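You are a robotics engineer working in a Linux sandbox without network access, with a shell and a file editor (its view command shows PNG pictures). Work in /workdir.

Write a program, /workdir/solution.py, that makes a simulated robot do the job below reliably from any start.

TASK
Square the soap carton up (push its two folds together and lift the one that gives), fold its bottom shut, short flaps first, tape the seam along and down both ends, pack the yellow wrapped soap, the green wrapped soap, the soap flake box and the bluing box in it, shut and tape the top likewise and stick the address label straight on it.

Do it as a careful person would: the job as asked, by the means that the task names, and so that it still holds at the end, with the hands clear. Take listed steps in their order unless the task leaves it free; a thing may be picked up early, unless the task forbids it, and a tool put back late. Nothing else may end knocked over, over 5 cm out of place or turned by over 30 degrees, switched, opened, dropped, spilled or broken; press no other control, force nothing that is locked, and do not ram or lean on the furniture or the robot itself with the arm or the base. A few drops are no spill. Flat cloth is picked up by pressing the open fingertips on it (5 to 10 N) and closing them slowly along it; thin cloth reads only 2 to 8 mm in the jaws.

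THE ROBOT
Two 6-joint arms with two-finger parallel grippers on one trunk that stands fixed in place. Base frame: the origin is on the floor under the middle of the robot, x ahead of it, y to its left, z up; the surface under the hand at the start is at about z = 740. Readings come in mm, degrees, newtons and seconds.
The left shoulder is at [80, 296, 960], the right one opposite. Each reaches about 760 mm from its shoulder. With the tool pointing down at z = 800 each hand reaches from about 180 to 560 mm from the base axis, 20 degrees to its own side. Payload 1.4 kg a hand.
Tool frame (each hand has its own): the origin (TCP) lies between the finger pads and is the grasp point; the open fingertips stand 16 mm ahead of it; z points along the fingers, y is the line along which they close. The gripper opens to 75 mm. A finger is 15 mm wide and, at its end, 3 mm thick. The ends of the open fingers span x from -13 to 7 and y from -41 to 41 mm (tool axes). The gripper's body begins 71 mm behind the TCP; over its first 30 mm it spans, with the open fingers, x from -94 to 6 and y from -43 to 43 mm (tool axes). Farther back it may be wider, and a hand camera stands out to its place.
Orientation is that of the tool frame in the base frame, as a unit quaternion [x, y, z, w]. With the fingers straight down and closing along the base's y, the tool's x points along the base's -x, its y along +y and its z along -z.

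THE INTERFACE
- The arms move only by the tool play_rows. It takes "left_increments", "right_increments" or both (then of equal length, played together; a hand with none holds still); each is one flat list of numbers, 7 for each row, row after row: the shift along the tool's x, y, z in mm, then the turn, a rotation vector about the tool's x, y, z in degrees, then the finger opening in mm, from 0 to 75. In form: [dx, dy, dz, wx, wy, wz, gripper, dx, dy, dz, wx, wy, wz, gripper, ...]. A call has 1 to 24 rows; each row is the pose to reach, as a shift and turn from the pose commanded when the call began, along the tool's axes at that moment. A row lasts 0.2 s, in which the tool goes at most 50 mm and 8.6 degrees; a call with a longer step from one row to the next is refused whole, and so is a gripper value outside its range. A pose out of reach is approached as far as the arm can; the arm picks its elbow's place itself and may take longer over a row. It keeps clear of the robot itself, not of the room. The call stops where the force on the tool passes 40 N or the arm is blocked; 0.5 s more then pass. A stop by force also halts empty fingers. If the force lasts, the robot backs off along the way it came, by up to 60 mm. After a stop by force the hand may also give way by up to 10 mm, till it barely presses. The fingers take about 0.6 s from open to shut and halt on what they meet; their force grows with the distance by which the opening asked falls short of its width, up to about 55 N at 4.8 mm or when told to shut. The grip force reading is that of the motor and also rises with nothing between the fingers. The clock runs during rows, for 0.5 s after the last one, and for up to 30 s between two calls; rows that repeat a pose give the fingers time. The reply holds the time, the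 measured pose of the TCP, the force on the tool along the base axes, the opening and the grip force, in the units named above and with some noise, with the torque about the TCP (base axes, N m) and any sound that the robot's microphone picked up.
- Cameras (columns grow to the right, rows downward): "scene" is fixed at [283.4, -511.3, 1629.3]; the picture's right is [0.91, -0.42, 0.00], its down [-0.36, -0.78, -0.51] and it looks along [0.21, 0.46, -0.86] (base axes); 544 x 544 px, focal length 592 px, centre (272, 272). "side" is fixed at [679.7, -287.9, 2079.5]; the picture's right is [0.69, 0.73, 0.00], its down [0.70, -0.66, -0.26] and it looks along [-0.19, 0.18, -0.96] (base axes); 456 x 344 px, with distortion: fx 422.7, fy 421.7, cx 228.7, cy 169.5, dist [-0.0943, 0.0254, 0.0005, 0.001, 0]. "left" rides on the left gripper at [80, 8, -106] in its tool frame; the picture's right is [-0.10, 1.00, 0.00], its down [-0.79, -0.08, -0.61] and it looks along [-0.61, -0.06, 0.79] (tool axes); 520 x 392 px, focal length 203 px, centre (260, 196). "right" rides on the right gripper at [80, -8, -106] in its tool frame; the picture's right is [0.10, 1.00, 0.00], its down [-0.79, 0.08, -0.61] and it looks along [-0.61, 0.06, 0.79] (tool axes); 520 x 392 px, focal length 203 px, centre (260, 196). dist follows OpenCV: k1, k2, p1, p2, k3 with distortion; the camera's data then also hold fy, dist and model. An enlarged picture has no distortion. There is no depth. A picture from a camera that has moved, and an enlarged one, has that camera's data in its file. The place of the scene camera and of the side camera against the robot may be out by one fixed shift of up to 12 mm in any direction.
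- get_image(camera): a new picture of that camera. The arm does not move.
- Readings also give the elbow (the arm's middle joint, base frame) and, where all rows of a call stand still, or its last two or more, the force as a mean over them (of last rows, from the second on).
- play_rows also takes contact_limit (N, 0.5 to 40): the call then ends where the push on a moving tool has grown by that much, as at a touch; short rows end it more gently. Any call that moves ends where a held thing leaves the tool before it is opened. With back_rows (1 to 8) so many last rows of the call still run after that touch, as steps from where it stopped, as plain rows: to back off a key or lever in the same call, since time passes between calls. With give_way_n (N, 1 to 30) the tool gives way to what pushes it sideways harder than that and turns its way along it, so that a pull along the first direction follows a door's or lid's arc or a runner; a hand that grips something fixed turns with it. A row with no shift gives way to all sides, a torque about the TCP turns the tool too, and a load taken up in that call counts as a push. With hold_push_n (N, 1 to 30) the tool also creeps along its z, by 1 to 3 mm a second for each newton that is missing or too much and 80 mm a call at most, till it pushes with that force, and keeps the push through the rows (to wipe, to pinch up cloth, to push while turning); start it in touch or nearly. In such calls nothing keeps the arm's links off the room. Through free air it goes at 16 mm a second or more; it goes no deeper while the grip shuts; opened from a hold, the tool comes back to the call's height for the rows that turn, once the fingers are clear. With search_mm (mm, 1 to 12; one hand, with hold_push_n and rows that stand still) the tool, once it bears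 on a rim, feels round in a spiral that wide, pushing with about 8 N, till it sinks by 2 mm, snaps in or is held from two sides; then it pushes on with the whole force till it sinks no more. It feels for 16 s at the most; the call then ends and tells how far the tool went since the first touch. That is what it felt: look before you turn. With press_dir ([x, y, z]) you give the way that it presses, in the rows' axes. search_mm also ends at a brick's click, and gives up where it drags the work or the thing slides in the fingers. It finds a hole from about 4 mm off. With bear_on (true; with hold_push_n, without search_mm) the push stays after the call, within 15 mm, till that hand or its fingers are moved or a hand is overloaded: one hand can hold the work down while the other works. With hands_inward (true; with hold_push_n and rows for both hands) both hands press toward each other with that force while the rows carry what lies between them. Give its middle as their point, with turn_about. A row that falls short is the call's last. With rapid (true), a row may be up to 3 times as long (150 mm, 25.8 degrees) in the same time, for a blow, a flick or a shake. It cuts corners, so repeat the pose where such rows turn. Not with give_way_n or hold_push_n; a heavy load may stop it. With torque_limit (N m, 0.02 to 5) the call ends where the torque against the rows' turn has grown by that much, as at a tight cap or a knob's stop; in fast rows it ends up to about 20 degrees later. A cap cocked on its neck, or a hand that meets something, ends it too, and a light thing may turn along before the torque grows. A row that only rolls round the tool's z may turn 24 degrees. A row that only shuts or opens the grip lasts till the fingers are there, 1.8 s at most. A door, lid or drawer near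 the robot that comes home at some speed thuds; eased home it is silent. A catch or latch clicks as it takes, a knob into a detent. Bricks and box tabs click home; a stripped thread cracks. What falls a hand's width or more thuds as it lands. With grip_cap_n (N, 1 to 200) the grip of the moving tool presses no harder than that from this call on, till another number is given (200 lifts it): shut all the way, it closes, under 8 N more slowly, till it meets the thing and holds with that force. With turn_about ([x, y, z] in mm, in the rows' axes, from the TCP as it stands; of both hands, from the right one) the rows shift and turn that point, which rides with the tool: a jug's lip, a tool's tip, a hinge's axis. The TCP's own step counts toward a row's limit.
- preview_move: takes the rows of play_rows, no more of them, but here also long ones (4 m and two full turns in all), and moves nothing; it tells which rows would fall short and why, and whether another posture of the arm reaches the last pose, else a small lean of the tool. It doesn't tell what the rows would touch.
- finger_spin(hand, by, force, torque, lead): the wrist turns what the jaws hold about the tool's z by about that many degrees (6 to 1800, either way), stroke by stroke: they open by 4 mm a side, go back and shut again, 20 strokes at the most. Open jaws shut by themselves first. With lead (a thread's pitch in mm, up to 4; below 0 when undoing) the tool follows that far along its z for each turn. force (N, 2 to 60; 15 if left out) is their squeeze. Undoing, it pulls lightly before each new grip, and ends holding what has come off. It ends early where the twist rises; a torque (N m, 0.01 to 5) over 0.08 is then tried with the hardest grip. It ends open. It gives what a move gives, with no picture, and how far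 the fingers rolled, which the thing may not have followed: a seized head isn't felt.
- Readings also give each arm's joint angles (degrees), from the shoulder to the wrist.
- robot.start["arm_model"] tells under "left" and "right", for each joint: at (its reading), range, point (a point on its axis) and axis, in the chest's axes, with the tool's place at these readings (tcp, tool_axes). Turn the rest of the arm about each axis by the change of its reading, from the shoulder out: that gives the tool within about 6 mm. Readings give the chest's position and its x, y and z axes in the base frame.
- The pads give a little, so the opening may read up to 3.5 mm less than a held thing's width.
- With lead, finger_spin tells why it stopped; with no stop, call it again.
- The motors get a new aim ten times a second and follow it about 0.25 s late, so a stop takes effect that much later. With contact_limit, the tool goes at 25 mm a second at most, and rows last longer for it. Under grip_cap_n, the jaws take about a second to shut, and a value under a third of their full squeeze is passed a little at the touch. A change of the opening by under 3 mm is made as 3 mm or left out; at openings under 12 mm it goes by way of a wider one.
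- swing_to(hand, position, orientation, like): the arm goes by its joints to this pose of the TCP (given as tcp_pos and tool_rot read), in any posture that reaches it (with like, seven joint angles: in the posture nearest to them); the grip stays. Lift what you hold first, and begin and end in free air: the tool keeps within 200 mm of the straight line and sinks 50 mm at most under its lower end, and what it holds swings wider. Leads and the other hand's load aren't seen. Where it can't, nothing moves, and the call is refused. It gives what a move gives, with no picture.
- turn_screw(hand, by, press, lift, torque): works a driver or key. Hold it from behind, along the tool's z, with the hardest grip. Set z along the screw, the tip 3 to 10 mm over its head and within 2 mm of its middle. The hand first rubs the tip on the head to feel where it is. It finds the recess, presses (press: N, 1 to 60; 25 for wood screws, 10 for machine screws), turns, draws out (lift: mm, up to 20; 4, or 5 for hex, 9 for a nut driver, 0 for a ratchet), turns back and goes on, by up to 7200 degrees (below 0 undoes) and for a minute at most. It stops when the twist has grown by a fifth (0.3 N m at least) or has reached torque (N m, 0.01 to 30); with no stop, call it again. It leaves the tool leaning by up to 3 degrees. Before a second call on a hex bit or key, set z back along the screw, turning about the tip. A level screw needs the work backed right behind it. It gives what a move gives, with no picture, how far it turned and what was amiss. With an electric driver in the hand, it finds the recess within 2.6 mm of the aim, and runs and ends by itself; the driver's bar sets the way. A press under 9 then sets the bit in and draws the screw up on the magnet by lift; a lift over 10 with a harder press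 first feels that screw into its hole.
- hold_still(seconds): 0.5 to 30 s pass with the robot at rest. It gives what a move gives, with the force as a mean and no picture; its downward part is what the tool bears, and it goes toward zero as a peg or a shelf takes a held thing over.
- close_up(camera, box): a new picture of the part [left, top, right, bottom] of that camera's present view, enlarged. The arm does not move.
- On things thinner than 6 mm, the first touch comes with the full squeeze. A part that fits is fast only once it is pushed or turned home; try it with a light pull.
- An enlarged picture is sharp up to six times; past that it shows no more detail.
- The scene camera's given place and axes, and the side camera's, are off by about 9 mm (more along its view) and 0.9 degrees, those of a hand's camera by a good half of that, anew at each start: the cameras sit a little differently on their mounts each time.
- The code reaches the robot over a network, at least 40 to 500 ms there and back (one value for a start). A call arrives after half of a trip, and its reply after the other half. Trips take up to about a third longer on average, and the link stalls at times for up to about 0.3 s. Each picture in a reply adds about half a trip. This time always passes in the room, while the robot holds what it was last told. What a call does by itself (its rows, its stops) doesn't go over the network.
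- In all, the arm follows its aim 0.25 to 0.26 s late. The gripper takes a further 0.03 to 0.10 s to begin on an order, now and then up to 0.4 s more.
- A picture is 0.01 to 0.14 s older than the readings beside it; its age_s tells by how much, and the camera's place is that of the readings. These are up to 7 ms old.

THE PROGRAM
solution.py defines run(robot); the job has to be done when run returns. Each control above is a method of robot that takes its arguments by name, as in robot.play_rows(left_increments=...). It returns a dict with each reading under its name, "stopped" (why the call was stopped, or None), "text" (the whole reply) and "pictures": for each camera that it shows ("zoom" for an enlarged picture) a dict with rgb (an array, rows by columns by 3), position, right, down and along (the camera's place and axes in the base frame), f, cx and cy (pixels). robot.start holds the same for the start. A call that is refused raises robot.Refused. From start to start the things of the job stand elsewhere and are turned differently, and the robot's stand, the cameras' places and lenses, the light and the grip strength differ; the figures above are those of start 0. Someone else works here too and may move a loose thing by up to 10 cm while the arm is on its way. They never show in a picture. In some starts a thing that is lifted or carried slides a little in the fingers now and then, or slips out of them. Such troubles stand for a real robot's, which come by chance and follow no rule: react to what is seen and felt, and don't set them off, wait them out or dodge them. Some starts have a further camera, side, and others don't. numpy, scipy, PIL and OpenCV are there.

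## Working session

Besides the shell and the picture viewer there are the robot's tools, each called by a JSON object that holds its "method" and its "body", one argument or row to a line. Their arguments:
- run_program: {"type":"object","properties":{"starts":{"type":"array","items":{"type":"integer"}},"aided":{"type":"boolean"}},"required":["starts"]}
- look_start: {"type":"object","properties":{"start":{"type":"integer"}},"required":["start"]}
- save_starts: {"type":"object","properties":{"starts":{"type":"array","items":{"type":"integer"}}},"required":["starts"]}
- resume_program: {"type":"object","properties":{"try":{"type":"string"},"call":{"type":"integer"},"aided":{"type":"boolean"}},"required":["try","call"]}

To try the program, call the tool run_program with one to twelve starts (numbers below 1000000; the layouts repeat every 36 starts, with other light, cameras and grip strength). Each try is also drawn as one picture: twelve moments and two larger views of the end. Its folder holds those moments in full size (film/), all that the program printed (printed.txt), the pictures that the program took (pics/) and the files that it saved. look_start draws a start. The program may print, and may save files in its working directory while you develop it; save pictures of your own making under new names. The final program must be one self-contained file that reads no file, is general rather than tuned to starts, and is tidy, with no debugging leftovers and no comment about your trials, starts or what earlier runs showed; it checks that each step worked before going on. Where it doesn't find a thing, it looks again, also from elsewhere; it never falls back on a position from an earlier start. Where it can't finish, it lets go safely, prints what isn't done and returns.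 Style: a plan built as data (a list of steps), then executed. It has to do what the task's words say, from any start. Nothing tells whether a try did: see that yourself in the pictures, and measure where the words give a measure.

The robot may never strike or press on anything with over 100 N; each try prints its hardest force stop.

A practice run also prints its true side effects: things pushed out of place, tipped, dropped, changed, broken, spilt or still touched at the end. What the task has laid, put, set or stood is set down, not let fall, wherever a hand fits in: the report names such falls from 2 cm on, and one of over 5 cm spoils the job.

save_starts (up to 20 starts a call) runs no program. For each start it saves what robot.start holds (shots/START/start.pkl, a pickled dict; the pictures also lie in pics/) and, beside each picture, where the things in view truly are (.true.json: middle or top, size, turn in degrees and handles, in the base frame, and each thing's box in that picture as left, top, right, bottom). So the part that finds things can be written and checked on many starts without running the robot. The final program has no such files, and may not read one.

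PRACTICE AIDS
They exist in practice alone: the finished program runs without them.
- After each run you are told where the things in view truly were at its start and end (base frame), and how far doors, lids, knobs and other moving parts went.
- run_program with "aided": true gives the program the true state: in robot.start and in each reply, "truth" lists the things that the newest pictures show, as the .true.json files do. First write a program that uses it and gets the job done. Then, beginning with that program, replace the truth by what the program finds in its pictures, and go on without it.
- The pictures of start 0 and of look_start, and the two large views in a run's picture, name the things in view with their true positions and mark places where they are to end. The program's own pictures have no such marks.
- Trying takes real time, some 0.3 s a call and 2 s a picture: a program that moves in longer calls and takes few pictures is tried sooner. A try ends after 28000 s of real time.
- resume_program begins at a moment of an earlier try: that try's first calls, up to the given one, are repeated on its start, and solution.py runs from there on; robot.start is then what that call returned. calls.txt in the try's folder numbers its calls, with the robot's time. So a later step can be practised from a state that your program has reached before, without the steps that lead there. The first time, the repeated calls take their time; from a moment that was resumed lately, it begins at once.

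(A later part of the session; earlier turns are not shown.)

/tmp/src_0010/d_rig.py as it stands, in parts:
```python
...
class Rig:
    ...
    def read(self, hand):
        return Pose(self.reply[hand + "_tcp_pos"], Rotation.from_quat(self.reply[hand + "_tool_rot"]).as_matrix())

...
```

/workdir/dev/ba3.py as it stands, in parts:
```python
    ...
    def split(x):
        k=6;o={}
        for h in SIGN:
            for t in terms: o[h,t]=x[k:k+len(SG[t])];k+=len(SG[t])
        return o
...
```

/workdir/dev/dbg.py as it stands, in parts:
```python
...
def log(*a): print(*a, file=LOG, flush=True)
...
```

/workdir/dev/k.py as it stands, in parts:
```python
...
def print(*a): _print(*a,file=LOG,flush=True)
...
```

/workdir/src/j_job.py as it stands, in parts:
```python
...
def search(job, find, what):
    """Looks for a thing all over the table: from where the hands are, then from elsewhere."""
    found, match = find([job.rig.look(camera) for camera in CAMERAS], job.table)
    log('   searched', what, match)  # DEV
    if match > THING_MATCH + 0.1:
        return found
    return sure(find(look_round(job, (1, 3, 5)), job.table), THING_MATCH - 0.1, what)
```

{"method": "run_program", "body": {
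  "starts": [122,109,116,117,118,119,120,121],
  "aided": true
}}

```text
start 122: the program ran to its end; ended at 1504 s after 861 calls; force stops 0; side effects: none; picture: runs/073_start122/film.png
truly, at the start (base frame, mm): soap carton middle [516.0, -165.0, 742.0], turned -93.0 degrees; wrapped soap middle [467.0, 205.0, 759.0], turned -17.0 degrees; soap carton inside top [471.0, -163.0, 828.0], turned -93.0 degrees; wrapped soap middle [640.0, 212.0, 759.0], turned -157.0 degrees; soap flake box middle [739.0, -33.0, 759.0], turned 100.0 degrees; bluing box middle [615.0, 119.0, 756.0], turned -99.0 degrees; address label middle [695.0, 95.0, 815.0], turned -90.0 degrees; soap carton left bottom flap middle [427.0, -126.0, 749.0], turned to 0.0 degrees (shut 90.0, open 0.0); soap carton front bottom flap middle [422.0, -161.0, 742.0], turned to 0.0 degrees (shut 90.0, open 0.0); soap carton left wall middle [517.0, -130.0, 749.0], turned to 2.0 degrees (shut 90.0, open 0.0); soap carton back bottom flap middle [414.0, -330.0, 752.0], turned to 0.0 degrees (shut 90.0, open 0.0); soap carton right bottom flap middle [416.0, -366.0, 745.0], turned to -0.0 degrees (shut 90.0, open 0.0); soap carton back wall middle [508.0, -335.0, 752.0], turned to 178.0 degrees (shut 90.0, open 0.0); soap carton left top flap middle [607.0, -134.0, 749.0], turned to 0.0 degrees (shut 90.0, open 0.0); soap carton front top flap middle [609.0, -169.0, 742.0], turned to 0.0 degrees (shut 90.0, open 0.0); soap carton back top flap middle [602.0, -339.0, 752.0], turned to 0.0 degrees (shut 90.0, open 0.0)
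truly, at the end (base frame, mm): soap carton middle [518.0, -121.0, 792.0], turned -50.0 degrees; wrapped soap middle [494.0, -168.0, 766.0], turned 132.0 degrees; soap carton inside top [451.0, -176.0, 748.0], turned -50.0 degrees; wrapped soap middle [436.0, -215.0, 765.0], turned -49.0 degrees; soap flake box middle [490.0, -166.0, 810.0], turned -51.0 degrees; bluing box middle [439.0, -213.0, 807.0], turned -49.0 degrees; address label middle [613.0, 100.0, 740.0], turned -90.0 degrees; soap carton back wall middle [388.0, -236.0, 792.0], turned to 92.2 degrees (shut 90.0, open 0.0); soap carton back top flap middle [422.0, -209.0, 843.0], turned to 90.1 degrees (shut 90.0, open 0.0); soap carton right top flap middle [502.0, -240.0, 839.0], turned to 89.8 degrees (shut 90.0, open 0.0); soap carton back bottom flap middle [422.0, -209.0, 742.0], turned to 90.0 degrees (shut 90.0, open 0.0); soap carton left top flap middle [403.0, -116.0, 828.0], turned to 104.6 degrees (shut 90.0, open 0.0); soap carton front top flap middle [485.0, -148.0, 843.0], turned to 90.0 degrees (shut 90.0, open 0.0); soap carton right wall middle [531.0, -272.0, 792.0], turned to 87.8 degrees (shut 90.0, open 0.0); soap carton left wall middle [375.0, -85.0, 792.0], turned to 87.8 degrees (shut 90.0, open 0.0); soap carton left bottom flap middle [404.0, -117.0, 751.0], turned to 97.7 degrees (shut 90.0, open 0.0)
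truly, parts that move: soap carton left bottom flap turns from 90 (shut) to 0 (open) degrees: 0 at the start, 0 to 172 on the way, 97.7 at the end; soap carton front bottom flap turns from 90 (shut) to 0 (open) degrees: 0 at the start, -0.9 to 90.6 on the way, 90 at the end; soap carton left wall turns from 90 (shut) to 0 (open) degrees: 2 at the start, 2 to 135 on the way, 87.8 at the end; soap carton back bottom flap turns from 90 (shut) to 0 (open) degrees: 0 at the start, -0.8 to 90.5 on the way, 90 at the end; soap carton right bottom flap turns from 90 (shut) to 0 (open) degrees: -0 at the start, -0 to 172 on the way, 89.7 at the end; soap carton back wall turns from 90 (shut) to 0 (open) degrees: 178 at the start, 45 to 178 on the way, 92.2 at the end; soap carton left top flap turns from 90 (shut) to 0 (open) degrees: 0 at the start, 0 to 172 on the way, 104.6 at the end; soap carton front top flap turns from 90 (shut) to 0 (open) degrees: 0 at the start, -0.3 to 90 on the way, 90 at the end
stick the label on: the fingers missed the label
stick the label on: the label does not stay in place
stick the label on: the label does not stay in place
stick the label on: the label does not stay in place
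Not done: stick the label on; check the label

start 109: the program ran to its end; ended at 1380 s after 694 calls; force stops 0; side effects: none; picture: runs/073_start109/film.png
truly, at the start (base frame, mm): soap carton middle [448.0, -150.0, 742.0], turned -84.0 degrees; wrapped soap middle [374.0, 199.0, 759.0], turned -93.0 degrees; soap carton inside top [404.0, -155.0, 828.0], turned -84.0 degrees; wrapped soap middle [598.0, 207.0, 759.0], turned 152.0 degrees; soap flake box middle [429.0, 49.0, 759.0], turned -112.0 degrees; bluing box middle [529.0, 54.0, 756.0], turned 117.0 degrees; address label middle [630.0, 73.0, 815.0], turned -95.0 degrees; soap carton left bottom flap middle [355.0, -125.0, 749.0], turned to 0.0 degrees (shut 90.0, open 0.0); soap carton front bottom flap middle [355.0, -160.0, 742.0], turned to 0.0 degrees (shut 90.0, open 0.0); soap carton left wall middle [445.0, -115.0, 749.0], turned to 2.0 degrees (shut 90.0, open 0.0); soap carton back bottom flap middle [374.0, -329.0, 752.0], turned to 0.0 degrees (shut 90.0, open 0.0); soap carton left top flap middle [534.0, -105.0, 749.0], turned to 0.0 degrees (shut 90.0, open 0.0); soap carton front top flap middle [542.0, -140.0, 742.0], turned to 0.0 degrees (shut 90.0, open 0.0); soap carton back wall middle [467.0, -319.0, 752.0], turned to 178.0 degrees (shut 90.0, open 0.0); soap carton right bottom flap middle [381.0, -364.0, 745.0], turned to -0.0 degrees (shut 90.0, open 0.0); soap carton right wall middle [471.0, -354.0, 745.0], turned to 2.0 degrees (shut 90.0, open 0.0)
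truly, at the end (base frame, mm): soap carton middle [494.0, -136.0, 792.0], turned -53.0 degrees; wrapped soap middle [462.0, -177.0, 765.0], turned 127.0 degrees; soap carton inside top [425.0, -188.0, 748.0], turned -53.0 degrees; wrapped soap middle [405.0, -222.0, 765.0], turned -54.0 degrees; soap flake box middle [463.0, -180.0, 803.0], turned 127.0 degrees; bluing box middle [405.0, -222.0, 800.0], turned -52.0 degrees; address label middle [391.0, -216.0, 845.0], turned -143.0 degrees; soap carton back wall middle [356.0, -241.0, 792.0], turned to 90.4 degrees (shut 90.0, open 0.0); soap carton back top flap middle [390.0, -215.0, 843.0], turned to 90.2 degrees (shut 90.0, open 0.0); soap carton right top flap middle [472.0, -251.0, 839.0], turned to 89.9 degrees (shut 90.0, open 0.0); soap carton back bottom flap middle [390.0, -215.0, 742.0], turned to 90.0 degrees (shut 90.0, open 0.0); soap carton left top flap middle [376.0, -125.0, 828.0], turned to 104.9 degrees (shut 90.0, open 0.0); soap carton right wall middle [499.0, -286.0, 792.0], turned to 89.6 degrees (shut 90.0, open 0.0); soap carton front top flap middle [459.0, -162.0, 843.0], turned to 90.2 degrees (shut 90.0, open 0.0); soap carton left wall middle [351.0, -92.0, 792.0], turned to 89.6 degrees (shut 90.0, open 0.0); soap carton left bottom flap middle [377.0, -125.0, 752.0], turned to 98.4 degrees (shut 90.0, open 0.0)
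truly, parts that move: soap carton left bottom flap turns from 90 (shut) to 0 (open) degrees: 0 at the start, 0 to 172 on the way, 98.4 at the end; soap carton front bottom flap turns from 90 (shut) to 0 (open) degrees: 0 at the start, -0.4 to 91 on the way, 90 at the end; soap carton left wall turns from 90 (shut) to 0 (open) degrees: 2 at the start, 2 to 134.7 on the way, 89.6 at the end; soap carton back bottom flap turns from 90 (shut) to 0 (open) degrees: 0 at the start, -0.2 to 90.9 on the way, 90 at the end; soap carton left top flap turns from 90 (shut) to 0 (open) degrees: 0 at the start, 0 to 172 on the way, 104.9 at the end; soap carton front top flap turns from 90 (shut) to 0 (open) degrees: 0 at the start, -0.4 to 90.3 on the way, 90.2 at the end; soap carton back wall turns from 90 (shut) to 0 (open) degrees: 178 at the start, 45.3 to 178 on the way, 90.4 at the end; soap carton right bottom flap turns from 90 (shut) to 0 (open) degrees: -0 at the start, -0 to 172 on the way, 89.7 at the end
tape the top: the carton is not to be seen as it should stand
The carton is packed, taped and labelled.

start 116: the program ran to its end; ended at 860 s after 248 calls; force stops 0; side effects: none; picture: runs/073_start116/film.png
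truly, at the start (base frame, mm): soap carton middle [520.0, -157.0, 742.0], turned -88.0 degrees; wrapped soap middle [360.0, 79.0, 759.0], turned -116.0 degrees; soap carton inside top [476.0, -158.0, 828.0], turned -88.0 degrees; wrapped soap middle [385.0, 241.0, 759.0], turned 67.0 degrees; soap flake box middle [520.0, 44.0, 759.0], turned 157.0 degrees; bluing box middle [549.0, 241.0, 756.0], turned 148.0 degrees; address label middle [665.0, 124.0, 815.0], turned -72.0 degrees; soap carton left bottom flap middle [429.0, -125.0, 749.0], turned to 0.0 degrees (shut 90.0, open 0.0); soap carton front bottom flap middle [426.0, -160.0, 742.0], turned to 0.0 degrees (shut 90.0, open 0.0); soap carton left wall middle [519.0, -121.0, 749.0], turned to 2.0 degrees (shut 90.0, open 0.0); soap carton back bottom flap middle [432.0, -330.0, 752.0], turned to 0.0 degrees (shut 90.0, open 0.0); soap carton back wall middle [526.0, -326.0, 752.0], turned to 178.0 degrees (shut 90.0, open 0.0); soap carton left top flap middle [609.0, -118.0, 749.0], turned to 0.0 degrees (shut 90.0, open 0.0); soap carton front top flap middle [614.0, -153.0, 742.0], turned to 0.0 degrees (shut 90.0, open 0.0); soap carton back top flap middle [620.0, -323.0, 752.0], turned to 0.0 degrees (shut 90.0, open 0.0)
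truly, at the end (base frame, mm): soap carton middle [334.0, -262.0, 876.0], turned -17.0 degrees; wrapped soap middle [457.0, 180.0, 759.0], turned -120.0 degrees; soap carton inside top [360.0, -179.0, 921.0], turned -17.0 degrees; wrapped soap middle [385.0, 241.0, 759.0], turned 67.0 degrees; soap flake box middle [456.0, 330.0, 759.0], turned 120.0 degrees; bluing box middle [549.0, 241.0, 756.0], turned 148.0 degrees; address label middle [665.0, 124.0, 815.0], turned -72.0 degrees; soap carton front bottom flap middle [334.0, -262.0, 970.0], turned to 0.4 degrees (shut 90.0, open 0.0); soap carton left bottom flap middle [272.0, -157.0, 966.0], turned to 0.0 degrees (shut 90.0, open 0.0); soap carton front top flap middle [334.0, -262.0, 783.0], turned to 0.5 degrees (shut 90.0, open 0.0); soap carton left wall middle [272.0, -157.0, 876.0], turned to 68.3 degrees (shut 90.0, open 0.0); soap carton back bottom flap middle [442.0, -126.0, 970.0], turned to 0.0 degrees (shut 90.0, open 0.0); soap carton left top flap middle [272.0, -157.0, 787.0], turned to 0.0 degrees (shut 90.0, open 0.0); soap carton right bottom flap middle [504.0, -231.0, 966.0], turned to 0.0 degrees (shut 90.0, open 0.0); soap carton right wall middle [504.0, -231.0, 876.0], turned to 68.3 degrees (shut 90.0, open 0.0); soap carton back wall middle [442.0, -126.0, 876.0], turned to 111.7 degrees (shut 90.0, open 0.0)
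truly, parts that move: soap carton left bottom flap turns from 90 (shut) to 0 (open) degrees: 0 at the start, 0 to 0 on the way, 0 at the end; soap carton front bottom flap turns from 90 (shut) to 0 (open) degrees: 0 at the start, 0 to 0.5 on the way, 0.4 at the end; soap carton left wall turns from 90 (shut) to 0 (open) degrees: 2 at the start, 2 to 135 on the way, 68.3 at the end; soap carton back bottom flap turns from 90 (shut) to 0 (open) degrees: 0 at the start, 0 to 0 on the way, 0 at the end; soap carton back wall turns from 90 (shut) to 0 (open) degrees: 178 at the start, 45 to 178 on the way, 111.7 at the end; soap carton left top flap turns from 90 (shut) to 0 (open) degrees: 0 at the start, 0 to 0 on the way, 0 at the end; soap carton front top flap turns from 90 (shut) to 0 (open) degrees: 0 at the start, -0.3 to 1.1 on the way, 0.5 at the end; soap carton back top flap turns from 90 (shut) to 0 (open) degrees: 0 at the start, 0 to 0.6 on the way, 0.5 at the end
turn it bottom up: the carton is not to be seen as it should stand
look again: the carton is not to be seen as it should stand
fold the bottom's short flaps: the carton is not to be seen as it should stand
look again: the carton is not to be seen as it should stand
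fold the bottom's short flaps: the carton is not to be seen as it should stand
fold the bottom's short flaps: out of reach for the left hand
fold the bottom's short flaps: out of reach for the left hand
Not done: fold the bottom's short flaps; fold the bottom's far long flap; fold the bottom's near long flap; tape the bottom; turn it upright; pack the yellow wrapped soap; pack the green wrapped soap; pack the soap flake box; pack the bluing box; fold the top's short flaps; fold the top's far long flap; fold the top's near long flap; tape the top; put the tape gun back; stick the label on; check the label

start 117: the program ran to its end; ended at 1223 s after 641 calls; force stops 0; side effects: none; picture: runs/073_start117/film.png
truly, at the start (base frame, mm): soap carton middle [456.0, -147.0, 742.0], turned -94.0 degrees; wrapped soap middle [289.0, 44.0, 759.0], turned 93.0 degrees; soap carton inside top [411.0, -144.0, 828.0], turned -94.0 degrees; wrapped soap middle [386.0, 210.0, 759.0], turned -83.0 degrees; soap flake box middle [418.0, 79.0, 759.0], turned -52.0 degrees; bluing box middle [492.0, 260.0, 756.0], turned -152.0 degrees; address label middle [605.0, 70.0, 815.0], turned -85.0 degrees; soap carton left bottom flap middle [368.0, -106.0, 749.0], turned to 0.0 degrees (shut 90.0, open 0.0); soap carton front bottom flap middle [362.0, -141.0, 742.0], turned to 0.0 degrees (shut 90.0, open 0.0); soap carton left wall middle [458.0, -112.0, 749.0], turned to 2.0 degrees (shut 90.0, open 0.0); soap carton back bottom flap middle [351.0, -310.0, 752.0], turned to 0.0 degrees (shut 90.0, open 0.0); soap carton left top flap middle [548.0, -117.0, 749.0], turned to 0.0 degrees (shut 90.0, open 0.0); soap carton front top flap middle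 [549.0, -153.0, 742.0], turned to 0.0 degrees (shut 90.0, open 0.0); soap carton back wall middle [445.0, -316.0, 752.0], turned to 178.0 degrees (shut 90.0, open 0.0); soap carton right bottom flap middle [353.0, -346.0, 745.0], turned to -0.0 degrees (shut 90.0, open 0.0); soap carton right wall middle [443.0, -352.0, 745.0], turned to 2.0 degrees (shut 90.0, open 0.0)
truly, at the end (base frame, mm): soap carton middle [486.0, -130.0, 792.0], turned -55.0 degrees; wrapped soap middle [458.0, -176.0, 765.0], turned -54.0 degrees; soap carton inside top [415.0, -180.0, 748.0], turned -55.0 degrees; wrapped soap middle [396.0, -213.0, 765.0], turned -55.0 degrees; soap flake box middle [456.0, -173.0, 803.0], turned 125.0 degrees; bluing box middle [395.0, -213.0, 800.0], turned -54.0 degrees; address label middle [382.0, -203.0, 845.0], turned -144.0 degrees; soap carton back wall middle [345.0, -231.0, 792.0], turned to 90.8 degrees (shut 90.0, open 0.0); soap carton back top flap middle [380.0, -207.0, 843.0], turned to 90.2 degrees (shut 90.0, open 0.0); soap carton right top flap middle [460.0, -245.0, 839.0], turned to 89.9 degrees (shut 90.0, open 0.0); soap carton back bottom flap middle [380.0, -207.0, 742.0], turned to 90.0 degrees (shut 90.0, open 0.0); soap carton right wall middle [485.0, -280.0, 792.0], turned to 89.2 degrees (shut 90.0, open 0.0); soap carton left top flap middle [370.0, -115.0, 828.0], turned to 105.0 degrees (shut 90.0, open 0.0); soap carton front top flap middle [451.0, -155.0, 843.0], turned to 90.2 degrees (shut 90.0, open 0.0); soap carton left wall middle [346.0, -81.0, 792.0], turned to 89.2 degrees (shut 90.0, open 0.0); soap carton left bottom flap middle [371.0, -116.0, 751.0], turned to 96.6 degrees (shut 90.0, open 0.0)
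truly, parts that move: soap carton left bottom flap turns from 90 (shut) to 0 (open) degrees: 0 at the start, 0 to 172 on the way, 96.6 at the end; soap carton front bottom flap turns from 90 (shut) to 0 (open) degrees: 0 at the start, -1.4 to 90.8 on the way, 90 at the end; soap carton left wall turns from 90 (shut) to 0 (open) degrees: 2 at the start, 2 to 134.5 on the way, 89.2 at the end; soap carton back bottom flap turns from 90 (shut) to 0 (open) degrees: 0 at the start, -0.7 to 90.8 on the way, 90 at the end; soap carton left top flap turns from 90 (shut) to 0 (open) degrees: 0 at the start, 0 to 172 on the way, 105 at the end; soap carton front top flap turns from 90 (shut) to 0 (open) degrees: 0 at the start, -0.3 to 90.3 on the way, 90.2 at the end; soap carton back wall turns from 90 (shut) to 0 (open) degrees: 178 at the start, 45.5 to 178 on the way, 90.8 at the end; soap carton right bottom flap turns from 90 (shut) to 0 (open) degrees: -0 at the start, -0 to 172 on the way, 89.7 at the end
make room: stopped: stopped in row 7 (left hand): the held thing left the tool; the commanded pose is now the measured one
pack the soap flake box: stopped: stopped in row 4 (left hand): the held thing left the tool; the commanded pose is now the measured one
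The carton is packed, taped and labelled.

start 118: the program ran to its end; ended at 1165 s after 564 calls; force stops 0; side effects: none; picture: runs/073_start118/film.png
truly, at the start (base frame, mm): wrapped soap middle [333.0, 8.0, 759.0], turned 3.0 degrees; soap carton inside top [364.0, -223.0, 828.0], turned -79.0 degrees; wrapped soap middle [439.0, 243.0, 759.0], turned -163.0 degrees; soap flake box middle [377.0, 78.0, 759.0], turned -2.0 degrees; bluing box middle [494.0, 135.0, 756.0], turned -26.0 degrees; address label middle [616.0, 109.0, 815.0], turned -69.0 degrees; soap carton left bottom flap middle [313.0, -197.0, 749.0], turned to 0.0 degrees (shut 90.0, open 0.0); soap carton left wall middle [401.0, -180.0, 749.0], turned to 2.0 degrees (shut 90.0, open 0.0); soap carton front bottom flap middle [316.0, -233.0, 742.0], turned to 0.0 degrees (shut 90.0, open 0.0); soap carton left top flap middle [489.0, -162.0, 749.0], turned to 0.0 degrees (shut 90.0, open 0.0); soap carton front top flap middle [500.0, -195.0, 742.0], turned to 0.0 degrees (shut 90.0, open 0.0); soap carton back bottom flap middle [350.0, -399.0, 752.0], turned to 0.0 degrees (shut 90.0, open 0.0); soap carton back wall middle [442.0, -381.0, 752.0], turned to 178.0 degrees (shut 90.0, open 0.0); soap carton right bottom flap middle [360.0, -433.0, 745.0], turned to -0.0 degrees (shut 90.0, open 0.0); soap carton back top flap middle [534.0, -362.0, 752.0], turned to 0.0 degrees (shut 90.0, open 0.0)
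truly, at the end (base frame, mm): wrapped soap middle [467.0, -172.0, 765.0], turned -55.0 degrees; soap carton inside top [430.0, -175.0, 748.0], turned -54.0 degrees; wrapped soap middle [409.0, -210.0, 765.0], turned -55.0 degrees; soap flake box middle [471.0, -171.0, 803.0], turned -55.0 degrees; bluing box middle [409.0, -209.0, 800.0], turned 127.0 degrees; address label middle [397.0, -199.0, 845.0], turned -144.0 degrees; soap carton back wall middle [361.0, -228.0, 792.0], turned to 90.9 degrees (shut 90.0, open 0.0); soap carton back top flap middle [396.0, -202.0, 843.0], turned to 90.2 degrees (shut 90.0, open 0.0); soap carton right top flap middle [476.0, -240.0, 839.0], turned to 89.9 degrees (shut 90.0, open 0.0); soap carton back bottom flap middle [396.0, -202.0, 742.0], turned to 90.0 degrees (shut 90.0, open 0.0); soap carton left top flap middle [384.0, -111.0, 828.0], turned to 105.1 degrees (shut 90.0, open 0.0); soap carton right wall middle [502.0, -275.0, 792.0], turned to 89.1 degrees (shut 90.0, open 0.0); soap carton front top flap middle [465.0, -149.0, 843.0], turned to 90.1 degrees (shut 90.0, open 0.0); soap carton left wall middle [359.0, -77.0, 792.0], turned to 89.1 degrees (shut 90.0, open 0.0); soap carton left bottom flap middle [385.0, -111.0, 752.0], turned to 98.6 degrees (shut 90.0, open 0.0); soap carton front bottom flap middle [465.0, -149.0, 742.0], turned to 90.0 degrees (shut 90.0, open 0.0)
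truly, parts that move: soap carton left bottom flap turns from 90 (shut) to 0 (open) degrees: 0 at the start, 0 to 172 on the way, 98.6 at the end; soap carton left wall turns from 90 (shut) to 0 (open) degrees: 2 at the start, 2 to 134.8 on the way, 89.1 at the end; soap carton front bottom flap turns from 90 (shut) to 0 (open) degrees: 0 at the start, -0.4 to 90.9 on the way, 90 at the end; soap carton left top flap turns from 90 (shut) to 0 (open) degrees: 0 at the start, 0 to 172 on the way, 105.1 at the end; soap carton front top flap turns from 90 (shut) to 0 (open) degrees: 0 at the start, 0 to 90.3 on the way, 90.1 at the end; soap carton back bottom flap turns from 90 (shut) to 0 (open) degrees: 0 at the start, 0 to 90.7 on the way, 90 at the end; soap carton back wall turns from 90 (shut) to 0 (open) degrees: 178 at the start, 45.2 to 178 on the way, 90.9 at the end; soap carton right bottom flap turns from 90 (shut) to 0 (open) degrees: -0 at the start, -0 to 172 on the way, 89.7 at the end
The carton is packed, taped and labelled.

start 119: the program ran to its end; ended at 1583 s after 787 calls; force stops 0; side effects: none; picture: runs/073_start119/film.png
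truly, at the start (base frame, mm): soap carton middle [400.0, -192.0, 742.0], turned -83.0 degrees; wrapped soap middle [379.0, -20.0, 759.0], turned -178.0 degrees; soap carton inside top [356.0, -197.0, 828.0], turned -83.0 degrees; wrapped soap middle [381.0, 127.0, 759.0], turned 53.0 degrees; soap flake box middle [527.0, 180.0, 759.0], turned -106.0 degrees; bluing box middle [551.0, 59.0, 756.0], turned 83.0 degrees; address label middle [663.0, -14.0, 815.0], turned -78.0 degrees; soap carton front bottom flap middle [307.0, -204.0, 742.0], turned to 0.0 degrees (shut 90.0, open 0.0); soap carton left bottom flap middle [307.0, -168.0, 749.0], turned to 0.0 degrees (shut 90.0, open 0.0); soap carton left wall middle [396.0, -157.0, 749.0], turned to 2.0 degrees (shut 90.0, open 0.0); soap carton back bottom flap middle [329.0, -372.0, 752.0], turned to 0.0 degrees (shut 90.0, open 0.0); soap carton back wall middle [422.0, -360.0, 752.0], turned to 178.0 degrees (shut 90.0, open 0.0); soap carton left top flap middle [485.0, -146.0, 749.0], turned to 0.0 degrees (shut 90.0, open 0.0); soap carton front top flap middle [493.0, -180.0, 742.0], turned to 0.0 degrees (shut 90.0, open 0.0); soap carton back top flap middle [515.0, -349.0, 752.0], turned to 0.0 degrees (shut 90.0, open 0.0)
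truly, at the end (base frame, mm): soap carton middle [506.0, -125.0, 792.0], turned -54.0 degrees; wrapped soap middle [475.0, -168.0, 765.0], turned 126.0 degrees; soap carton inside top [435.0, -175.0, 748.0], turned -54.0 degrees; wrapped soap middle [416.0, -210.0, 765.0], turned -55.0 degrees; soap flake box middle [475.0, -165.0, 803.0], turned 125.0 degrees; bluing box middle [417.0, -207.0, 800.0], turned 127.0 degrees; address label middle [398.0, -208.0, 845.0], turned -146.0 degrees; soap carton back wall middle [367.0, -229.0, 792.0], turned to 91.5 degrees (shut 90.0, open 0.0); soap carton back top flap middle [402.0, -204.0, 843.0], turned to 90.1 degrees (shut 90.0, open 0.0); soap carton right top flap middle [481.0, -242.0, 839.0], turned to 89.8 degrees (shut 90.0, open 0.0); soap carton back bottom flap middle [402.0, -204.0, 742.0], turned to 90.0 degrees (shut 90.0, open 0.0); soap carton left top flap middle [390.0, -111.0, 828.0], turned to 104.8 degrees (shut 90.0, open 0.0); soap carton right wall middle [507.0, -276.0, 792.0], turned to 88.5 degrees (shut 90.0, open 0.0); soap carton front top flap middle [470.0, -150.0, 843.0], turned to 90.1 degrees (shut 90.0, open 0.0); soap carton left wall middle [365.0, -78.0, 792.0], turned to 88.5 degrees (shut 90.0, open 0.0); soap carton left bottom flap middle [391.0, -112.0, 752.0], turned to 97.9 degrees (shut 90.0, open 0.0)
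truly, parts that move: soap carton front bottom flap turns from 90 (shut) to 0 (open) degrees: 0 at the start, -0.8 to 90.7 on the way, 90 at the end; soap carton left bottom flap turns from 90 (shut) to 0 (open) degrees: 0 at the start, 0 to 172 on the way, 97.9 at the end; soap carton left wall turns from 90 (shut) to 0 (open) degrees: 2 at the start, 2 to 135 on the way, 88.5 at the end; soap carton back bottom flap turns from 90 (shut) to 0 (open) degrees: 0 at the start, 0 to 90.7 on the way, 90 at the end; soap carton back wall turns from 90 (shut) to 0 (open) degrees: 178 at the start, 45 to 178 on the way, 91.5 at the end; soap carton left top flap turns from 90 (shut) to 0 (open) degrees: 0 at the start, 0 to 172 on the way, 104.8 at the end; soap carton front top flap turns from 90 (shut) to 0 (open) degrees: 0 at the start, -0.3 to 90.3 on the way, 90.1 at the end; soap carton back top flap turns from 90 (shut) to 0 (open) degrees: 0 at the start, 0 to 90.3 on the way, 90.1 at the end
tape the top: the carton is not to be seen as it should stand
look again: the carton is not to be seen as it should stand
tape the top: the carton is not to be seen as it should stand
The carton is packed, taped and labelled.

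start 120: the program ran to its end; ended at 1171 s after 699 calls; force stops 1, the hardest at 40 N; side effects: none; picture: runs/073_start120/film.png
truly, at the start (base frame, mm): wrapped soap middle [320.0, -39.0, 759.0], turned 27.0 degrees; soap carton inside top [454.0, -197.0, 828.0], turned -104.0 degrees; wrapped soap middle [345.0, 158.0, 759.0], turned -39.0 degrees; soap flake box middle [445.0, -9.0, 759.0], turned -17.0 degrees; bluing box middle [488.0, 88.0, 756.0], turned 65.0 degrees; address label middle [594.0, 69.0, 815.0], turned -105.0 degrees; soap carton front bottom flap middle [407.0, -185.0, 742.0], turned to 0.0 degrees (shut 90.0, open 0.0); soap carton left bottom flap middle [419.0, -152.0, 749.0], turned to 0.0 degrees (shut 90.0, open 0.0); soap carton back bottom flap middle [365.0, -349.0, 752.0], turned to 0.0 degrees (shut 90.0, open 0.0); soap carton right bottom flap middle [360.0, -384.0, 745.0], turned to -0.0 degrees (shut 90.0, open 0.0); soap carton left wall middle [506.0, -174.0, 749.0], turned to 2.0 degrees (shut 90.0, open 0.0); soap carton back wall middle [456.0, -372.0, 752.0], turned to 178.0 degrees (shut 90.0, open 0.0); soap carton right wall middle [447.0, -407.0, 745.0], turned to 2.0 degrees (shut 90.0, open 0.0); soap carton front top flap middle [589.0, -231.0, 742.0], turned to 0.0 degrees (shut 90.0, open 0.0); soap carton left top flap middle [594.0, -196.0, 749.0], turned to 0.0 degrees (shut 90.0, open 0.0); soap carton back top flap middle [547.0, -395.0, 752.0], turned to 0.0 degrees (shut 90.0, open 0.0)
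truly, at the end (base frame, mm): soap carton middle [493.0, -157.0, 792.0], turned -54.0 degrees; wrapped soap middle [459.0, -202.0, 765.0], turned 126.0 degrees; soap carton inside top [423.0, -208.0, 748.0], turned -54.0 degrees; wrapped soap middle [404.0, -244.0, 765.0], turned 125.0 degrees; soap flake box middle [465.0, -199.0, 803.0], turned 125.0 degrees; bluing box middle [401.0, -240.0, 800.0], turned -54.0 degrees; address label middle [389.0, -230.0, 845.0], turned -143.0 degrees; soap carton back wall middle [353.0, -260.0, 792.0], turned to 90.5 degrees (shut 90.0, open 0.0); soap carton back top flap middle [388.0, -235.0, 843.0], turned to 90.1 degrees (shut 90.0, open 0.0); soap carton right top flap middle [469.0, -272.0, 839.0], turned to 89.8 degrees (shut 90.0, open 0.0); soap carton back bottom flap middle [388.0, -235.0, 742.0], turned to 90.0 degrees (shut 90.0, open 0.0); soap carton left top flap middle [376.0, -144.0, 828.0], turned to 105.1 degrees (shut 90.0, open 0.0); soap carton front top flap middle [458.0, -182.0, 843.0], turned to 90.0 degrees (shut 90.0, open 0.0); soap carton right wall middle [495.0, -307.0, 792.0], turned to 89.5 degrees (shut 90.0, open 0.0); soap carton left wall middle [351.0, -110.0, 792.0], turned to 89.5 degrees (shut 90.0, open 0.0); soap carton left bottom flap middle [377.0, -144.0, 751.0], turned to 97.1 degrees (shut 90.0, open 0.0)
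truly, parts that move: soap carton front bottom flap turns from 90 (shut) to 0 (open) degrees: 0 at the start, -0.3 to 90.9 on the way, 90 at the end; soap carton left bottom flap turns from 90 (shut) to 0 (open) degrees: 0 at the start, 0 to 172 on the way, 97.1 at the end; soap carton back bottom flap turns from 90 (shut) to 0 (open) degrees: 0 at the start, -1.4 to 90.7 on the way, 90 at the end; soap carton right bottom flap turns from 90 (shut) to 0 (open) degrees: -0 at the start, -0 to 172 on the way, 89.7 at the end; soap carton left wall turns from 90 (shut) to 0 (open) degrees: 2 at the start, 2 to 135 on the way, 89.5 at the end; soap carton back wall turns from 90 (shut) to 0 (open) degrees: 178 at the start, 45 to 178 on the way, 90.5 at the end; soap carton right wall turns from 90 (shut) to 0 (open) degrees: 2 at the start, 2 to 135 on the way, 89.5 at the end; soap carton front top flap turns from 90 (shut) to 0 (open) degrees: 0 at the start, -2.5 to 90.2 on the way, 90 at the end
make room: the fingers missed the yellow wrapped soap
pack the yellow wrapped soap: stopped: stopped in row 4 (right hand): the held thing left the tool; the commanded pose is now the measured one
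The carton is packed, taped and labelled.

start 121: the program ran to its end; ended at 1192 s after 618 calls; force stops 0; side effects: none; picture: runs/073_start121/film.png
truly, at the start (base frame, mm): soap carton middle [451.0, -162.0, 742.0], turned -96.0 degrees; wrapped soap middle [457.0, 67.0, 759.0], turned 154.0 degrees; soap carton inside top [406.0, -157.0, 828.0], turned -96.0 degrees; wrapped soap middle [382.0, 178.0, 759.0], turned -108.0 degrees; soap flake box middle [567.0, 171.0, 759.0], turned -1.0 degrees; bluing box middle [494.0, 282.0, 756.0], turned -143.0 degrees; address label middle [702.0, 75.0, 815.0], turned -68.0 degrees; soap carton left bottom flap middle [365.0, -117.0, 749.0], turned to 0.0 degrees (shut 90.0, open 0.0); soap carton front bottom flap middle [357.0, -152.0, 742.0], turned to 0.0 degrees (shut 90.0, open 0.0); soap carton left wall middle [454.0, -127.0, 749.0], turned to 2.0 degrees (shut 90.0, open 0.0); soap carton back bottom flap middle [339.0, -321.0, 752.0], turned to 0.0 degrees (shut 90.0, open 0.0); soap carton left top flap middle [544.0, -136.0, 749.0], turned to 0.0 degrees (shut 90.0, open 0.0); soap carton right bottom flap middle [339.0, -356.0, 745.0], turned to -0.0 degrees (shut 90.0, open 0.0); soap carton front top flap middle [544.0, -172.0, 742.0], turned to 0.0 degrees (shut 90.0, open 0.0); soap carton back wall middle [433.0, -331.0, 752.0], turned to 178.0 degrees (shut 90.0, open 0.0); soap carton right wall middle [429.0, -366.0, 745.0], turned to 2.0 degrees (shut 90.0, open 0.0)
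truly, at the end (base frame, mm): wrapped soap middle [463.0, -179.0, 765.0], turned 125.0 degrees; soap carton inside top [423.0, -183.0, 748.0], turned -55.0 degrees; wrapped soap middle [402.0, -220.0, 765.0], turned 125.0 degrees; soap flake box middle [461.0, -177.0, 803.0], turned 125.0 degrees; bluing box middle [404.0, -218.0, 800.0], turned -54.0 degrees; address label middle [388.0, -207.0, 845.0], turned -144.0 degrees; soap carton back wall middle [355.0, -238.0, 792.0], turned to 91.7 degrees (shut 90.0, open 0.0); soap carton back top flap middle [390.0, -213.0, 843.0], turned to 90.0 degrees (shut 90.0, open 0.0); soap carton right top flap middle [469.0, -250.0, 839.0], turned to 89.7 degrees (shut 90.0, open 0.0); soap carton back bottom flap middle [390.0, -213.0, 742.0], turned to 90.0 degrees (shut 90.0, open 0.0); soap carton left top flap middle [378.0, -120.0, 828.0], turned to 105.0 degrees (shut 90.0, open 0.0); soap carton right wall middle [495.0, -285.0, 792.0], turned to 88.3 degrees (shut 90.0, open 0.0); soap carton front top flap middle [458.0, -158.0, 843.0], turned to 89.9 degrees (shut 90.0, open 0.0); soap carton left wall middle [353.0, -86.0, 792.0], turned to 88.3 degrees (shut 90.0, open 0.0); soap carton left bottom flap middle [379.0, -120.0, 752.0], turned to 98.3 degrees (shut 90.0, open 0.0); soap carton front bottom flap middle [458.0, -158.0, 742.0], turned to 90.0 degrees (shut 90.0, open 0.0)
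truly, parts that move: soap carton left bottom flap turns from 90 (shut) to 0 (open) degrees: 0 at the start, 0 to 172 on the way, 98.3 at the end; soap carton front bottom flap turns from 90 (shut) to 0 (open) degrees: 0 at the start, -0.3 to 90.7 on the way, 90 at the end; soap carton left wall turns from 90 (shut) to 0 (open) degrees: 2 at the start, 2 to 135 on the way, 88.3 at the end; soap carton back bottom flap turns from 90 (shut) to 0 (open) degrees: 0 at the start, 0 to 90.5 on the way, 90 at the end; soap carton left top flap turns from 90 (shut) to 0 (open) degrees: 0 at the start, 0 to 172 on the way, 105 at the end; soap carton right bottom flap turns from 90 (shut) to 0 (open) degrees: -0 at the start, -0 to 172 on the way, 89.7 at the end; soap carton front top flap turns from 90 (shut) to 0 (open) degrees: 0 at the start, 0 to 90.1 on the way, 89.9 at the end; soap carton back wall turns from 90 (shut) to 0 (open) degrees: 178 at the start, 45 to 178 on the way, 91.7 at the end
The carton is packed, taped and labelled.
```

```bash
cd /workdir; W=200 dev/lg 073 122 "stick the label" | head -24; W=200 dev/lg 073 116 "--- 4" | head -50
```

```text
--- 20 stick the label on
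 label False [0 0 0] 0.0
 label True [0 0 0] 0.0
 v1153_thing m=0.71 sl [686 77.5 815 ] moved 3 0.5 address label err [1 -1.4 0 ] -0.4 tilt 0
 label grip l t=1162 p [633 78.4 830.3] err [2.1 -1.6 11 ] [0 -2.1 0.3] F [-4.4 1.1 2.9] op 0.1 room 34
 label grip r t=1162 p [433.4 -637.3 830.9] err [-3.2 -0.6 -3.9] [0.1 0.6 -0.2] F [0.2 -0.1 -1.6] op 51.8 room 14
 label off l t=1165 p [579.6 81.3 896.2] err [-1 0.8 -5.5] [0.2 0.3 0.1] F [2.8 -0.9 -1.3] op 0.1 room 36
 label off r t=1165 p [433.5 -637.5 831.3] err [-3.1 -0.8 -3.5] [0 0.5 -0.1] F [-0.5 0.2 -1.7] op 51.8 room 14
TROUBLE stick the label on the fingers missed the label [('stick_label', 2622), ('take_label', 2613)]
 l t=1165 p [579.6 81.3 896.2] err [-1 0.8 -5.5] [0.2 0.3 0.1] F [2.8 -0.9 -1.3] op 0.1 room 36
 r t=1165 p [433.5 -637.5 831.3] err [-3.1 -0.8 -3.5] [0 0.5 -0.1] F [-0.5 0.2 -1.7] op 51.8 room 14
 weak 0.17
 v1170_carton m=0.17 slr [440 -189.5 792.2] 39.7 moved 1 0.0 err [2.7 -0.1 0.2] 1.1 TRUE [437.3 -189.4 792 ] yaw 38.5 top [0 0 100] walls 87.8 {'bb': 90, 'bt': 90, 'fb': 90, 'ft': 90, 'lb': 98, 'lt': 
 label False [0 0 0] 0.0
 label True [0 0 0] 0.0
 v1178_thing m=0.32 sl [684.5 75 815 ] moved 3 1.1 address label err [76.9 14.5 26 ] 43.7 tilt 59
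 searched label 0.1980511029896165
 label False [0 0 0] 0.0
 label True [0 0 0] 0.0
 v1210_thing m=0.30 sl [684.5 76.8 815 ] moved 3 0.5 address label err [135.7 7 24 ] -8.3 tilt 126
 searched label 0.30178224507276585
 label False [0 0 0] 0.0
 label True [0 0 0] 0.0
 v1242_thing m=0.29 sl [684.5 76 815 ] moved 3 0.5 address label err [133.6 0.3 24 ] -5.3 tilt 125
--- 4 square the carton up
 v0141_carton m=0.35 slr [391.2 -218.2 746.5] -0.5 moved 2 0.5 wall 2 err [-0.2 -1.1 -0.5] 0.1 TRUE [391.5 -217.1 747 ] yaw -0.6 top [100 -1 0] walls 2.0 {}
 LAG l 68 F 22.5 square_up
 LAG r 91 F 19.5 square_up
 square l t=157 p [398.2 2.5 754.1] err [13.9 -8.2 24.8] [-4.2 -2.1 0 ] F [0.9 1 8.5] op 0.0 room 52
 square r t=157 p [391.2 -222 913.2] err [7.5 -5.9 13 ] [-2.5 -2.9 0.1] F [-2.5 -3.1 4.2] op 0.0 room 34
 square TRUE [396.8 -111.1 828.8] yaw -1.2 top [100 -2 0] walls 101.0 {}
 over l t=171 p [392 189.8 942.3] err [-2.8 -0.8 -2.2] [0.2 0.4 0.1] F [0.3 0 -1.5] op 0.0 room 21
 over r t=171 p [388.4 -139.6 863.5] err [3.3 -1.8 7.1] [-0.6 -1 0.3] F [-2.3 -3.2 2.5] op 0.0 room 21
 over TRUE [397.3 -64.4 803.5] yaw -1.2 top [100 -2 0] walls 135.0 {}
 v0179_carton m=0.31 slr [396.2 -126.2 828.4] -2.0 moved 11 1.5 wall 92 err [0.6 -5.8 -0.3] -0.8 TRUE [395.6 -120.4 828.8] yaw -1.2 top [100 -2 0] walls 92.3 {}
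DONE 4 square the carton up call 88 t=186.8 real 379 cpu 61
--- 5 turn it bottom up
 pinch left [52 40 -18] 0.0
 pinch right [60.1 44.1 -21 ] 1.8
 v0194_carton m=0.36 slr [396.9 -120.5 828.4] -1.2 moved 6 0.8 wall 92 err [1.4 -0.1 -0.3] 0.0 TRUE [395.6 -120.4 828.8] yaw -1.2 top [100 -2 0] walls 92.3 {}
 misses [1.7 -0 4 ] [-1.9 0 0.1]
 misses [-2.8 0 -0.9] [-1.1 0 0.5]
 pinched l t=207 p [356.9 12.1 833.2] err [0.4 16 -17.2] [4.2 1.8 2.7] F [-0.4 3.2 -2.6] op 0.0 room 28
 pinched r t=207 p [352.1 -250.4 835.6] err [3.5 -13.5 -6.4] [-3.6 -0 -3 ] F [-1.5 -3.1 0.3] op 0.0 room 16
 pinched TRUE [393.6 -121.6 829.5] yaw -1.8 top [100 -3 0] walls 91.9 {}
 carry l t=212 p [425.3 11.2 960.7] err [2.4 16.3 -14.9] [3.3 1.2 2.7] F [-4 4.9 -1.3] op 0.0 room 56
 carry r t=212 p [424 -251.8 964.5] err [6 -15.8 -5 ] [-3.3 -0.4 -2.7] F [-3.1 -3.4 -1.4] op 0.0 room 46
 carry TRUE [428.1 -124.2 915.8] yaw -2.4 top [-13 -5 -99] walls 91.9 {}
 carry l t=217 p [347.8 -62.2 960.7] err [-6.6 17.5 -25 ] [6.4 2.4 -0.2] F [-2.5 6.9 -1.1] op 0.0 room 35
 carry r t=217 p [499.8 -278.7 963.5] err [13.5 -17.7 -7.3] [-4 -4.3 -0.7] F [-3.7 -1.5 -2.3] op 0.0 room 10
 carry TRUE [423.5 -173.4 912 ] yaw 33.5 top [-12 -15 -98] walls 91.9 {}
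 carry l t=220 p [338.8 -70.8 931.3] err [-2.3 19.9 -15.2] [5.7 1.3 0.9] F [-1.8 5.2 3.7] op 0.0 room 32
 carry r t=220 p [487.6 -289.4 919.9] err [15.7 -18.3 -9.4] [-4 -5 -0.7] F [8.1 -4.8 -0.4] op 0.0 room 18
 carry TRUE [419 -176.9 876 ] yaw 31.9 top [0 0 -100] walls 93.1 {}
 v0230_carton m=0.30 slr [418.8 -178 876.5] 30.4 moved 3 4.6 err [3.7 -2.1 0.5] -0.2 TRUE [415 -175.9 876 ] yaw 30.6 top [0 0 -100] walls 92.3 {'ft': 1}
 pinch left [52 40 -18] 0.0
 pinch right [58.7 42.6 -17.9] 0.0
 v0243_carton m=0.40 slr [416.5 -175.8 876.5] 30.4 moved 3 0.0 err [1.5 0.2 0.5] -0.2 TRUE [415 -175.9 876 ] yaw 30.6 top [0 0 -100] walls 92.3 {}
 misses [-1 0 2.8] [-1.8 0 0.7]
 misses [-1.8 0 1.5] [1.2 -0 5.2]
 misses [-1 -0 1.8] [-1.4 0 -3.4]
 misses [-0.7 0 11.3] [0.6 0 6.7]
 pinched l t=264 p [351.5 -73.9 925.9] err [-2.8 8.7 -13.4] [3.4 1.3 -0 ] F [0.6 0.6 -1.8] op 0.0 room 40
 pinched r t=264 p [474.3 -282.8 922.4] err [8.6 -9.9 -4.2] [-2 -1.8 -0.7] F [0.4 -2.8 -0.2] op 0.0 room 23
 pinched TRUE [423.8 -177.4 876 ] yaw 44.6 top [0 0 -100] walls 58.1 {}
 carry l t=267 p [346 -82.4 938.2] err [-1.3 5.2 -2.7] [1.5 0.3 0 ] F [-0.5 1.3 2.8] op 0.0 room 33
 carry r t=267 p [476.4 -270.2 928.6] err [1.3 -2.5 3.1] [-0.4 -1.5 -0.1] F [0.4 -2.1 1.5] op 0.0 room 15
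 carry TRUE [427.3 -171.4 876 ] yaw 56.4 top [0 0 -100] walls 52.9 {}
 weak 0.18
 v0277_carton m=0.18 slr [475.8 -131.2 876.5] 25.6 moved 72 9.4 err [49.2 37.2 0.5] -26.7 TRUE [426.5 -168.4 876 ] yaw 52.3 top [0 0 -100] walls 63.2 {}
 weak 0.17
 v0308_carton m=0.17 slr [475.8 -132 876.5] 25.6 moved 72 9.4 err [49.2 36.4 0.5] -26.7 TRUE [426.5 -168.4 876 ] yaw 52.3 top [0 0 -100] walls 63.2 {}
 pinch left [52 40 -18] 0.0
 pinch right [57.8 45.6 -17.9] 0.0
```

```bash
cd /workdir; cat > dev/yaws.py <<'EOF'
import re,glob,sys
for f in sorted(sum([glob.glob('/workdir/runs/%s*/log.txt'%r) for r in sys.argv[1:]],[])):
    L=open(f).read().split('\n'); out=[]; last=''
    for l in L:
        if l.startswith('places'): out.append('work'+re.search(r'work \[ *(\S+) +(\S+)',l).expand(r'(\1\2)'))
        m=re.search(r'_carton m=(\S+) \w+ \[ *(\S+) +(\S+) +\S+ *\] (\S+) .*walls (\S+)',l)
        if m: last='(%.0f,%.0f,%s w%.0f)'%(float(m[2]),float(m[3]),m[4],float(m[5]))
        if l.startswith('DONE') and re.search("bottom up|upright|bottom's short|tape the b|top's short|top's near|tape the top",l): out.append(last)
    print(f.split('/')[3],*out)
EOF
python3 dev/yaws.py 066 071 072 073; grep -c "pinch left" runs/07[123]*/log.txt | tr '\n' ' '; grep -h "misses" runs/07[23]*/log.txt | sed 's/  */ /g' | tr '\n' ';' | cut -c1-3000
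```

```text
066_start1 work(418.-175.) work(418.-175.) (418,-176,34.2 w90) (414,-174,33.9 w91) (412,-162,38.4 w89) (416,-177,34.7 w89) (422,-186,35.2 w89) (422,-184,34.9 w89) (423,-185,35.5 w89)
066_start2 work(418.-175.) (416,-178,35.0 w91) (412,-178,33.9 w91) (403,-166,39.8 w89) (414,-187,38.2 w89) (419,-197,38.5 w89) (420,-195,38.2 w89) (421,-196,38.5 w89)
066_start3 work(418.-175.) (418,-180,35.9 w87) (419,-175,37.3 w88) (415,-171,41.4 w88) (417,-184,36.2 w88) (422,-191,35.5 w88) (411,-188,37.7 w88) (414,-197,38.6 w88)
066_start4 work(429.-185.) (430,-186,33.1 w92) (428,-180,33.9 w90) (412,-148,40.7 w89)
071_start76 work(429.-185.) work(429.-185.) work(429.-185.) (432,-189,33.9 w85) (430,-177,35.6 w88) (418,-157,41.3 w88) (428,-197,36.2 w88)
071_start77 work(429.-175.) (430,-176,34.2 w89) (428,-173,35.0 w88) (421,-146,47.8 w88) (438,-169,36.2 w88) (442,-175,35.1 w88) (442,-174,35.4 w88) (440,-171,37.1 w88)
071_start78 work(418.-175.) (417,-177,34.7 w90) (417,-173,35.7 w89) (397,-146,40.0 w89) (416,-178,35.3 w89) (423,-192,35.6 w89) (422,-194,35.1 w89) (422,-194,34.4 w89)
071_start79 work(418.-175.) (416,-178,33.1 w92) (413,-175,33.9 w91) (401,-161,37.9 w90) (411,-186,36.8 w90) (420,-196,37.0 w90) (419,-197,36.1 w90) (418,-197,36.7 w90)
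072_start101 work(418.-175.) (418,-177,34.5 w90) (411,-175,33.5 w90) (412,-168,37.4 w88) (414,-185,36.5 w88) (419,-191,35.8 w88) (421,-192,36.4 w88) (419,-192,37.7 w88)
072_start107 work(418.-175.) (418,-176,33.4 w91) (417,-177,33.5 w91) (418,-165,31.2 w91) (416,-186,38.5 w91) (422,-192,38.8 w91) (417,-194,40.3 w91) (418,-197,39.5 w90)
072_start112 work(429.-185.) (430,-185,33.1 w93) (425,-182,32.6 w92) (436,-182,35.9 w91) (414,-200,39.1 w91) (420,-207,40.3 w91) (421,-203,39.0 w91) (420,-206,38.0 w91)
072_start86 work(440.-175.)
073_start109 work(418.-175.) (416,-178,34.2 w89) (417,-179,35.1 w90) (406,-150,41.9 w90) (410,-186,36.2 w90) (417,-195,36.8 w90) (415,-194,36.1 w90) (415,-196,35.8 w90)
073_start116 work(418.-175.) (460,-154,24.0 w68)
073_start117 work(418.-175.) work(418.-175.) (416,-176,32.5 w91) (412,-174,34.1 w90) (413,-155,41.7 w89) (418,-180,34.4 w89) (422,-184,34.5 w89) (423,-184,34.8 w89) (423,-185,35.8 w89)
073_start118 work(429.-175.) (428,-177,34.1 w91) (424,-176,34.6 w91) (423,-162,38.9 w89) (432,-179,33.8 w89) (438,-186,34.6 w89) (437,-184,35.2 w89) (438,-184,35.3 w89)
073_start119 work(429.-175.) (429,-175,32.9 w91) (432,-172,35.5 w88) (421,-149,43.7 w89) (430,-179,32.7 w89) (436,-189,32.1 w89) (437,-186,31.1 w89) (432,-182,36.7 w88)
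073_start120 work(429.-175.) work(429.-175.) (428,-176,33.6 w91) (422,-174,33.8 w90) (414,-149,41.9 w90) (419,-188,37.3 w90) (429,-198,37.3 w90) (428,-200,38.0 w90) (424,-202,38.0 w90)
073_start121 work(429.-175.) (428,-176,33.4 w90) (428,-173,34.6 w89) (416,-145,45.6 w88) (426,-180,32.1 w88) (431,-190,32.0 w88) (428,-190,33.8 w88) (425,-188,35.6 w88)
073_start122 work(440.-175.) (441,-173,34.7 w88) (436,-169,34.6 w89) (438,-160,39.9 w88) (438,-188,39.4 w88) (438,-192,38.8 w88) (442,-186,38.4 w88) (439,-190,39.7 w88)
runs/071_start76/log.txt:2 runs/071_start77/log.txt:3 runs/071_start78/log.txt:2 runs/071_start79/log.txt:2 runs/072_start101/log.txt:2 runs/072_start107/log.txt:2 runs/072_start112/log.txt:2 runs/072_start86/log.txt:0 runs/073_start109/log.txt:2 runs/073_start116/log.txt:3 runs/073_start117/log.txt:2 runs/073_start118/log.txt:2 runs/073_start119/log.txt:2 runs/073_start120/log.txt:2 runs/073_start121/log.txt:2 runs/073_start122/log.txt:2  misses [-0.7 -0. 0.8] [1. 0. 0.8]; misses [-1.3 -0. 0.7] [ 0. -0. 0.8]; misses [ 0.6 -0. 2.2] [-0.7 -0. -0.1]; misses [-0.4 -0. 1. ] [ 0. -0. -0.6]; misses [-0.3 0. 2.9] [-0.7 -0. 0.2]; misses [-0.9 0. 1.1] [-0.2 -0. -0.6]; misses [0.4 0. 2.1] [-0.2 -0. 0.7]; misses [0.1 0. 2.2] [1.3 0. 2.8]; misses [-0.3 -0. 3.4] [-1. -0. 0.3]; misses [1. 0. 1.2] [-0.4 0. -0.6]; misses [ 0.1 -0. 2.1] [0.8 0. 0.8]; misses [ 1.7 -0. 4. ] [-1.9 0. 0.1]; misses [-2.8 0. -0.9] [-1.1 0. 0.5]; misses [-1. 0. 2.8] [-1.8 0. 0.7]; misses [-1.8 0. 1.5] [ 1.2 -0. 5.2]; misses [-1. -0. 1.8] [-1.4 0. -3.4]; misses [-0.7 0. 11.3] [0.6 0. 6.7]; misses [-2.1 -0. 25.3] [-3.7 0. 7.7]; misses [-2.2 0. 5.9] [-0.7 0. 3.3]; misses [-1.1 -0. 0.5] [-0.4 0. 0.1]; misses [-0.4 0. 1.4] [-0.9 0. 2.8]; misses [-0.9 0. 0.4] [-0.7 -0. 0.1]; misses [-3. -0. 0.8] [0.2 0.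 3.8]; misses [-0.7 0. 0.3] [ 0. -0. -1.6]; misses [-0.9 -0. 2.8] [-1.7 -0. -0.1]; misses [-0.3 0. 0.2] [-0.9 -0. -0.7]; misses [0.4 0. 3.4] [2.2 0. 8.8]; misses [ 0.5 -0. -0. ] [-0.6 0. -6.3]; misses [0.2 0. 0.9] [0.2 0. 1.6]; misses [0.4 0. 1.7] [-0. -0. 1.4]; misses [0.6 0. 3. ] [0. 0. 0.2]; misses [ 0.4 -0. 0.2] [ 0.4 -0. 1.3]; misses [-0.9 -0. 1.9] [-0.3 -0. 1.1]; misses [0.2 0. 1.1] [ 1.5 -0. 2.5]; misses [1.9 0. 3. ] [-1.7 0. 0.6]; misses [-1.3 -0. -0. ] [ 0.4 0. -1.2]; misses [-0.7 -0. -0.2] [ 0.1 -0. 2.6]; misses [0.3 0. 2.5] [-0.9 0. 2.8];
```

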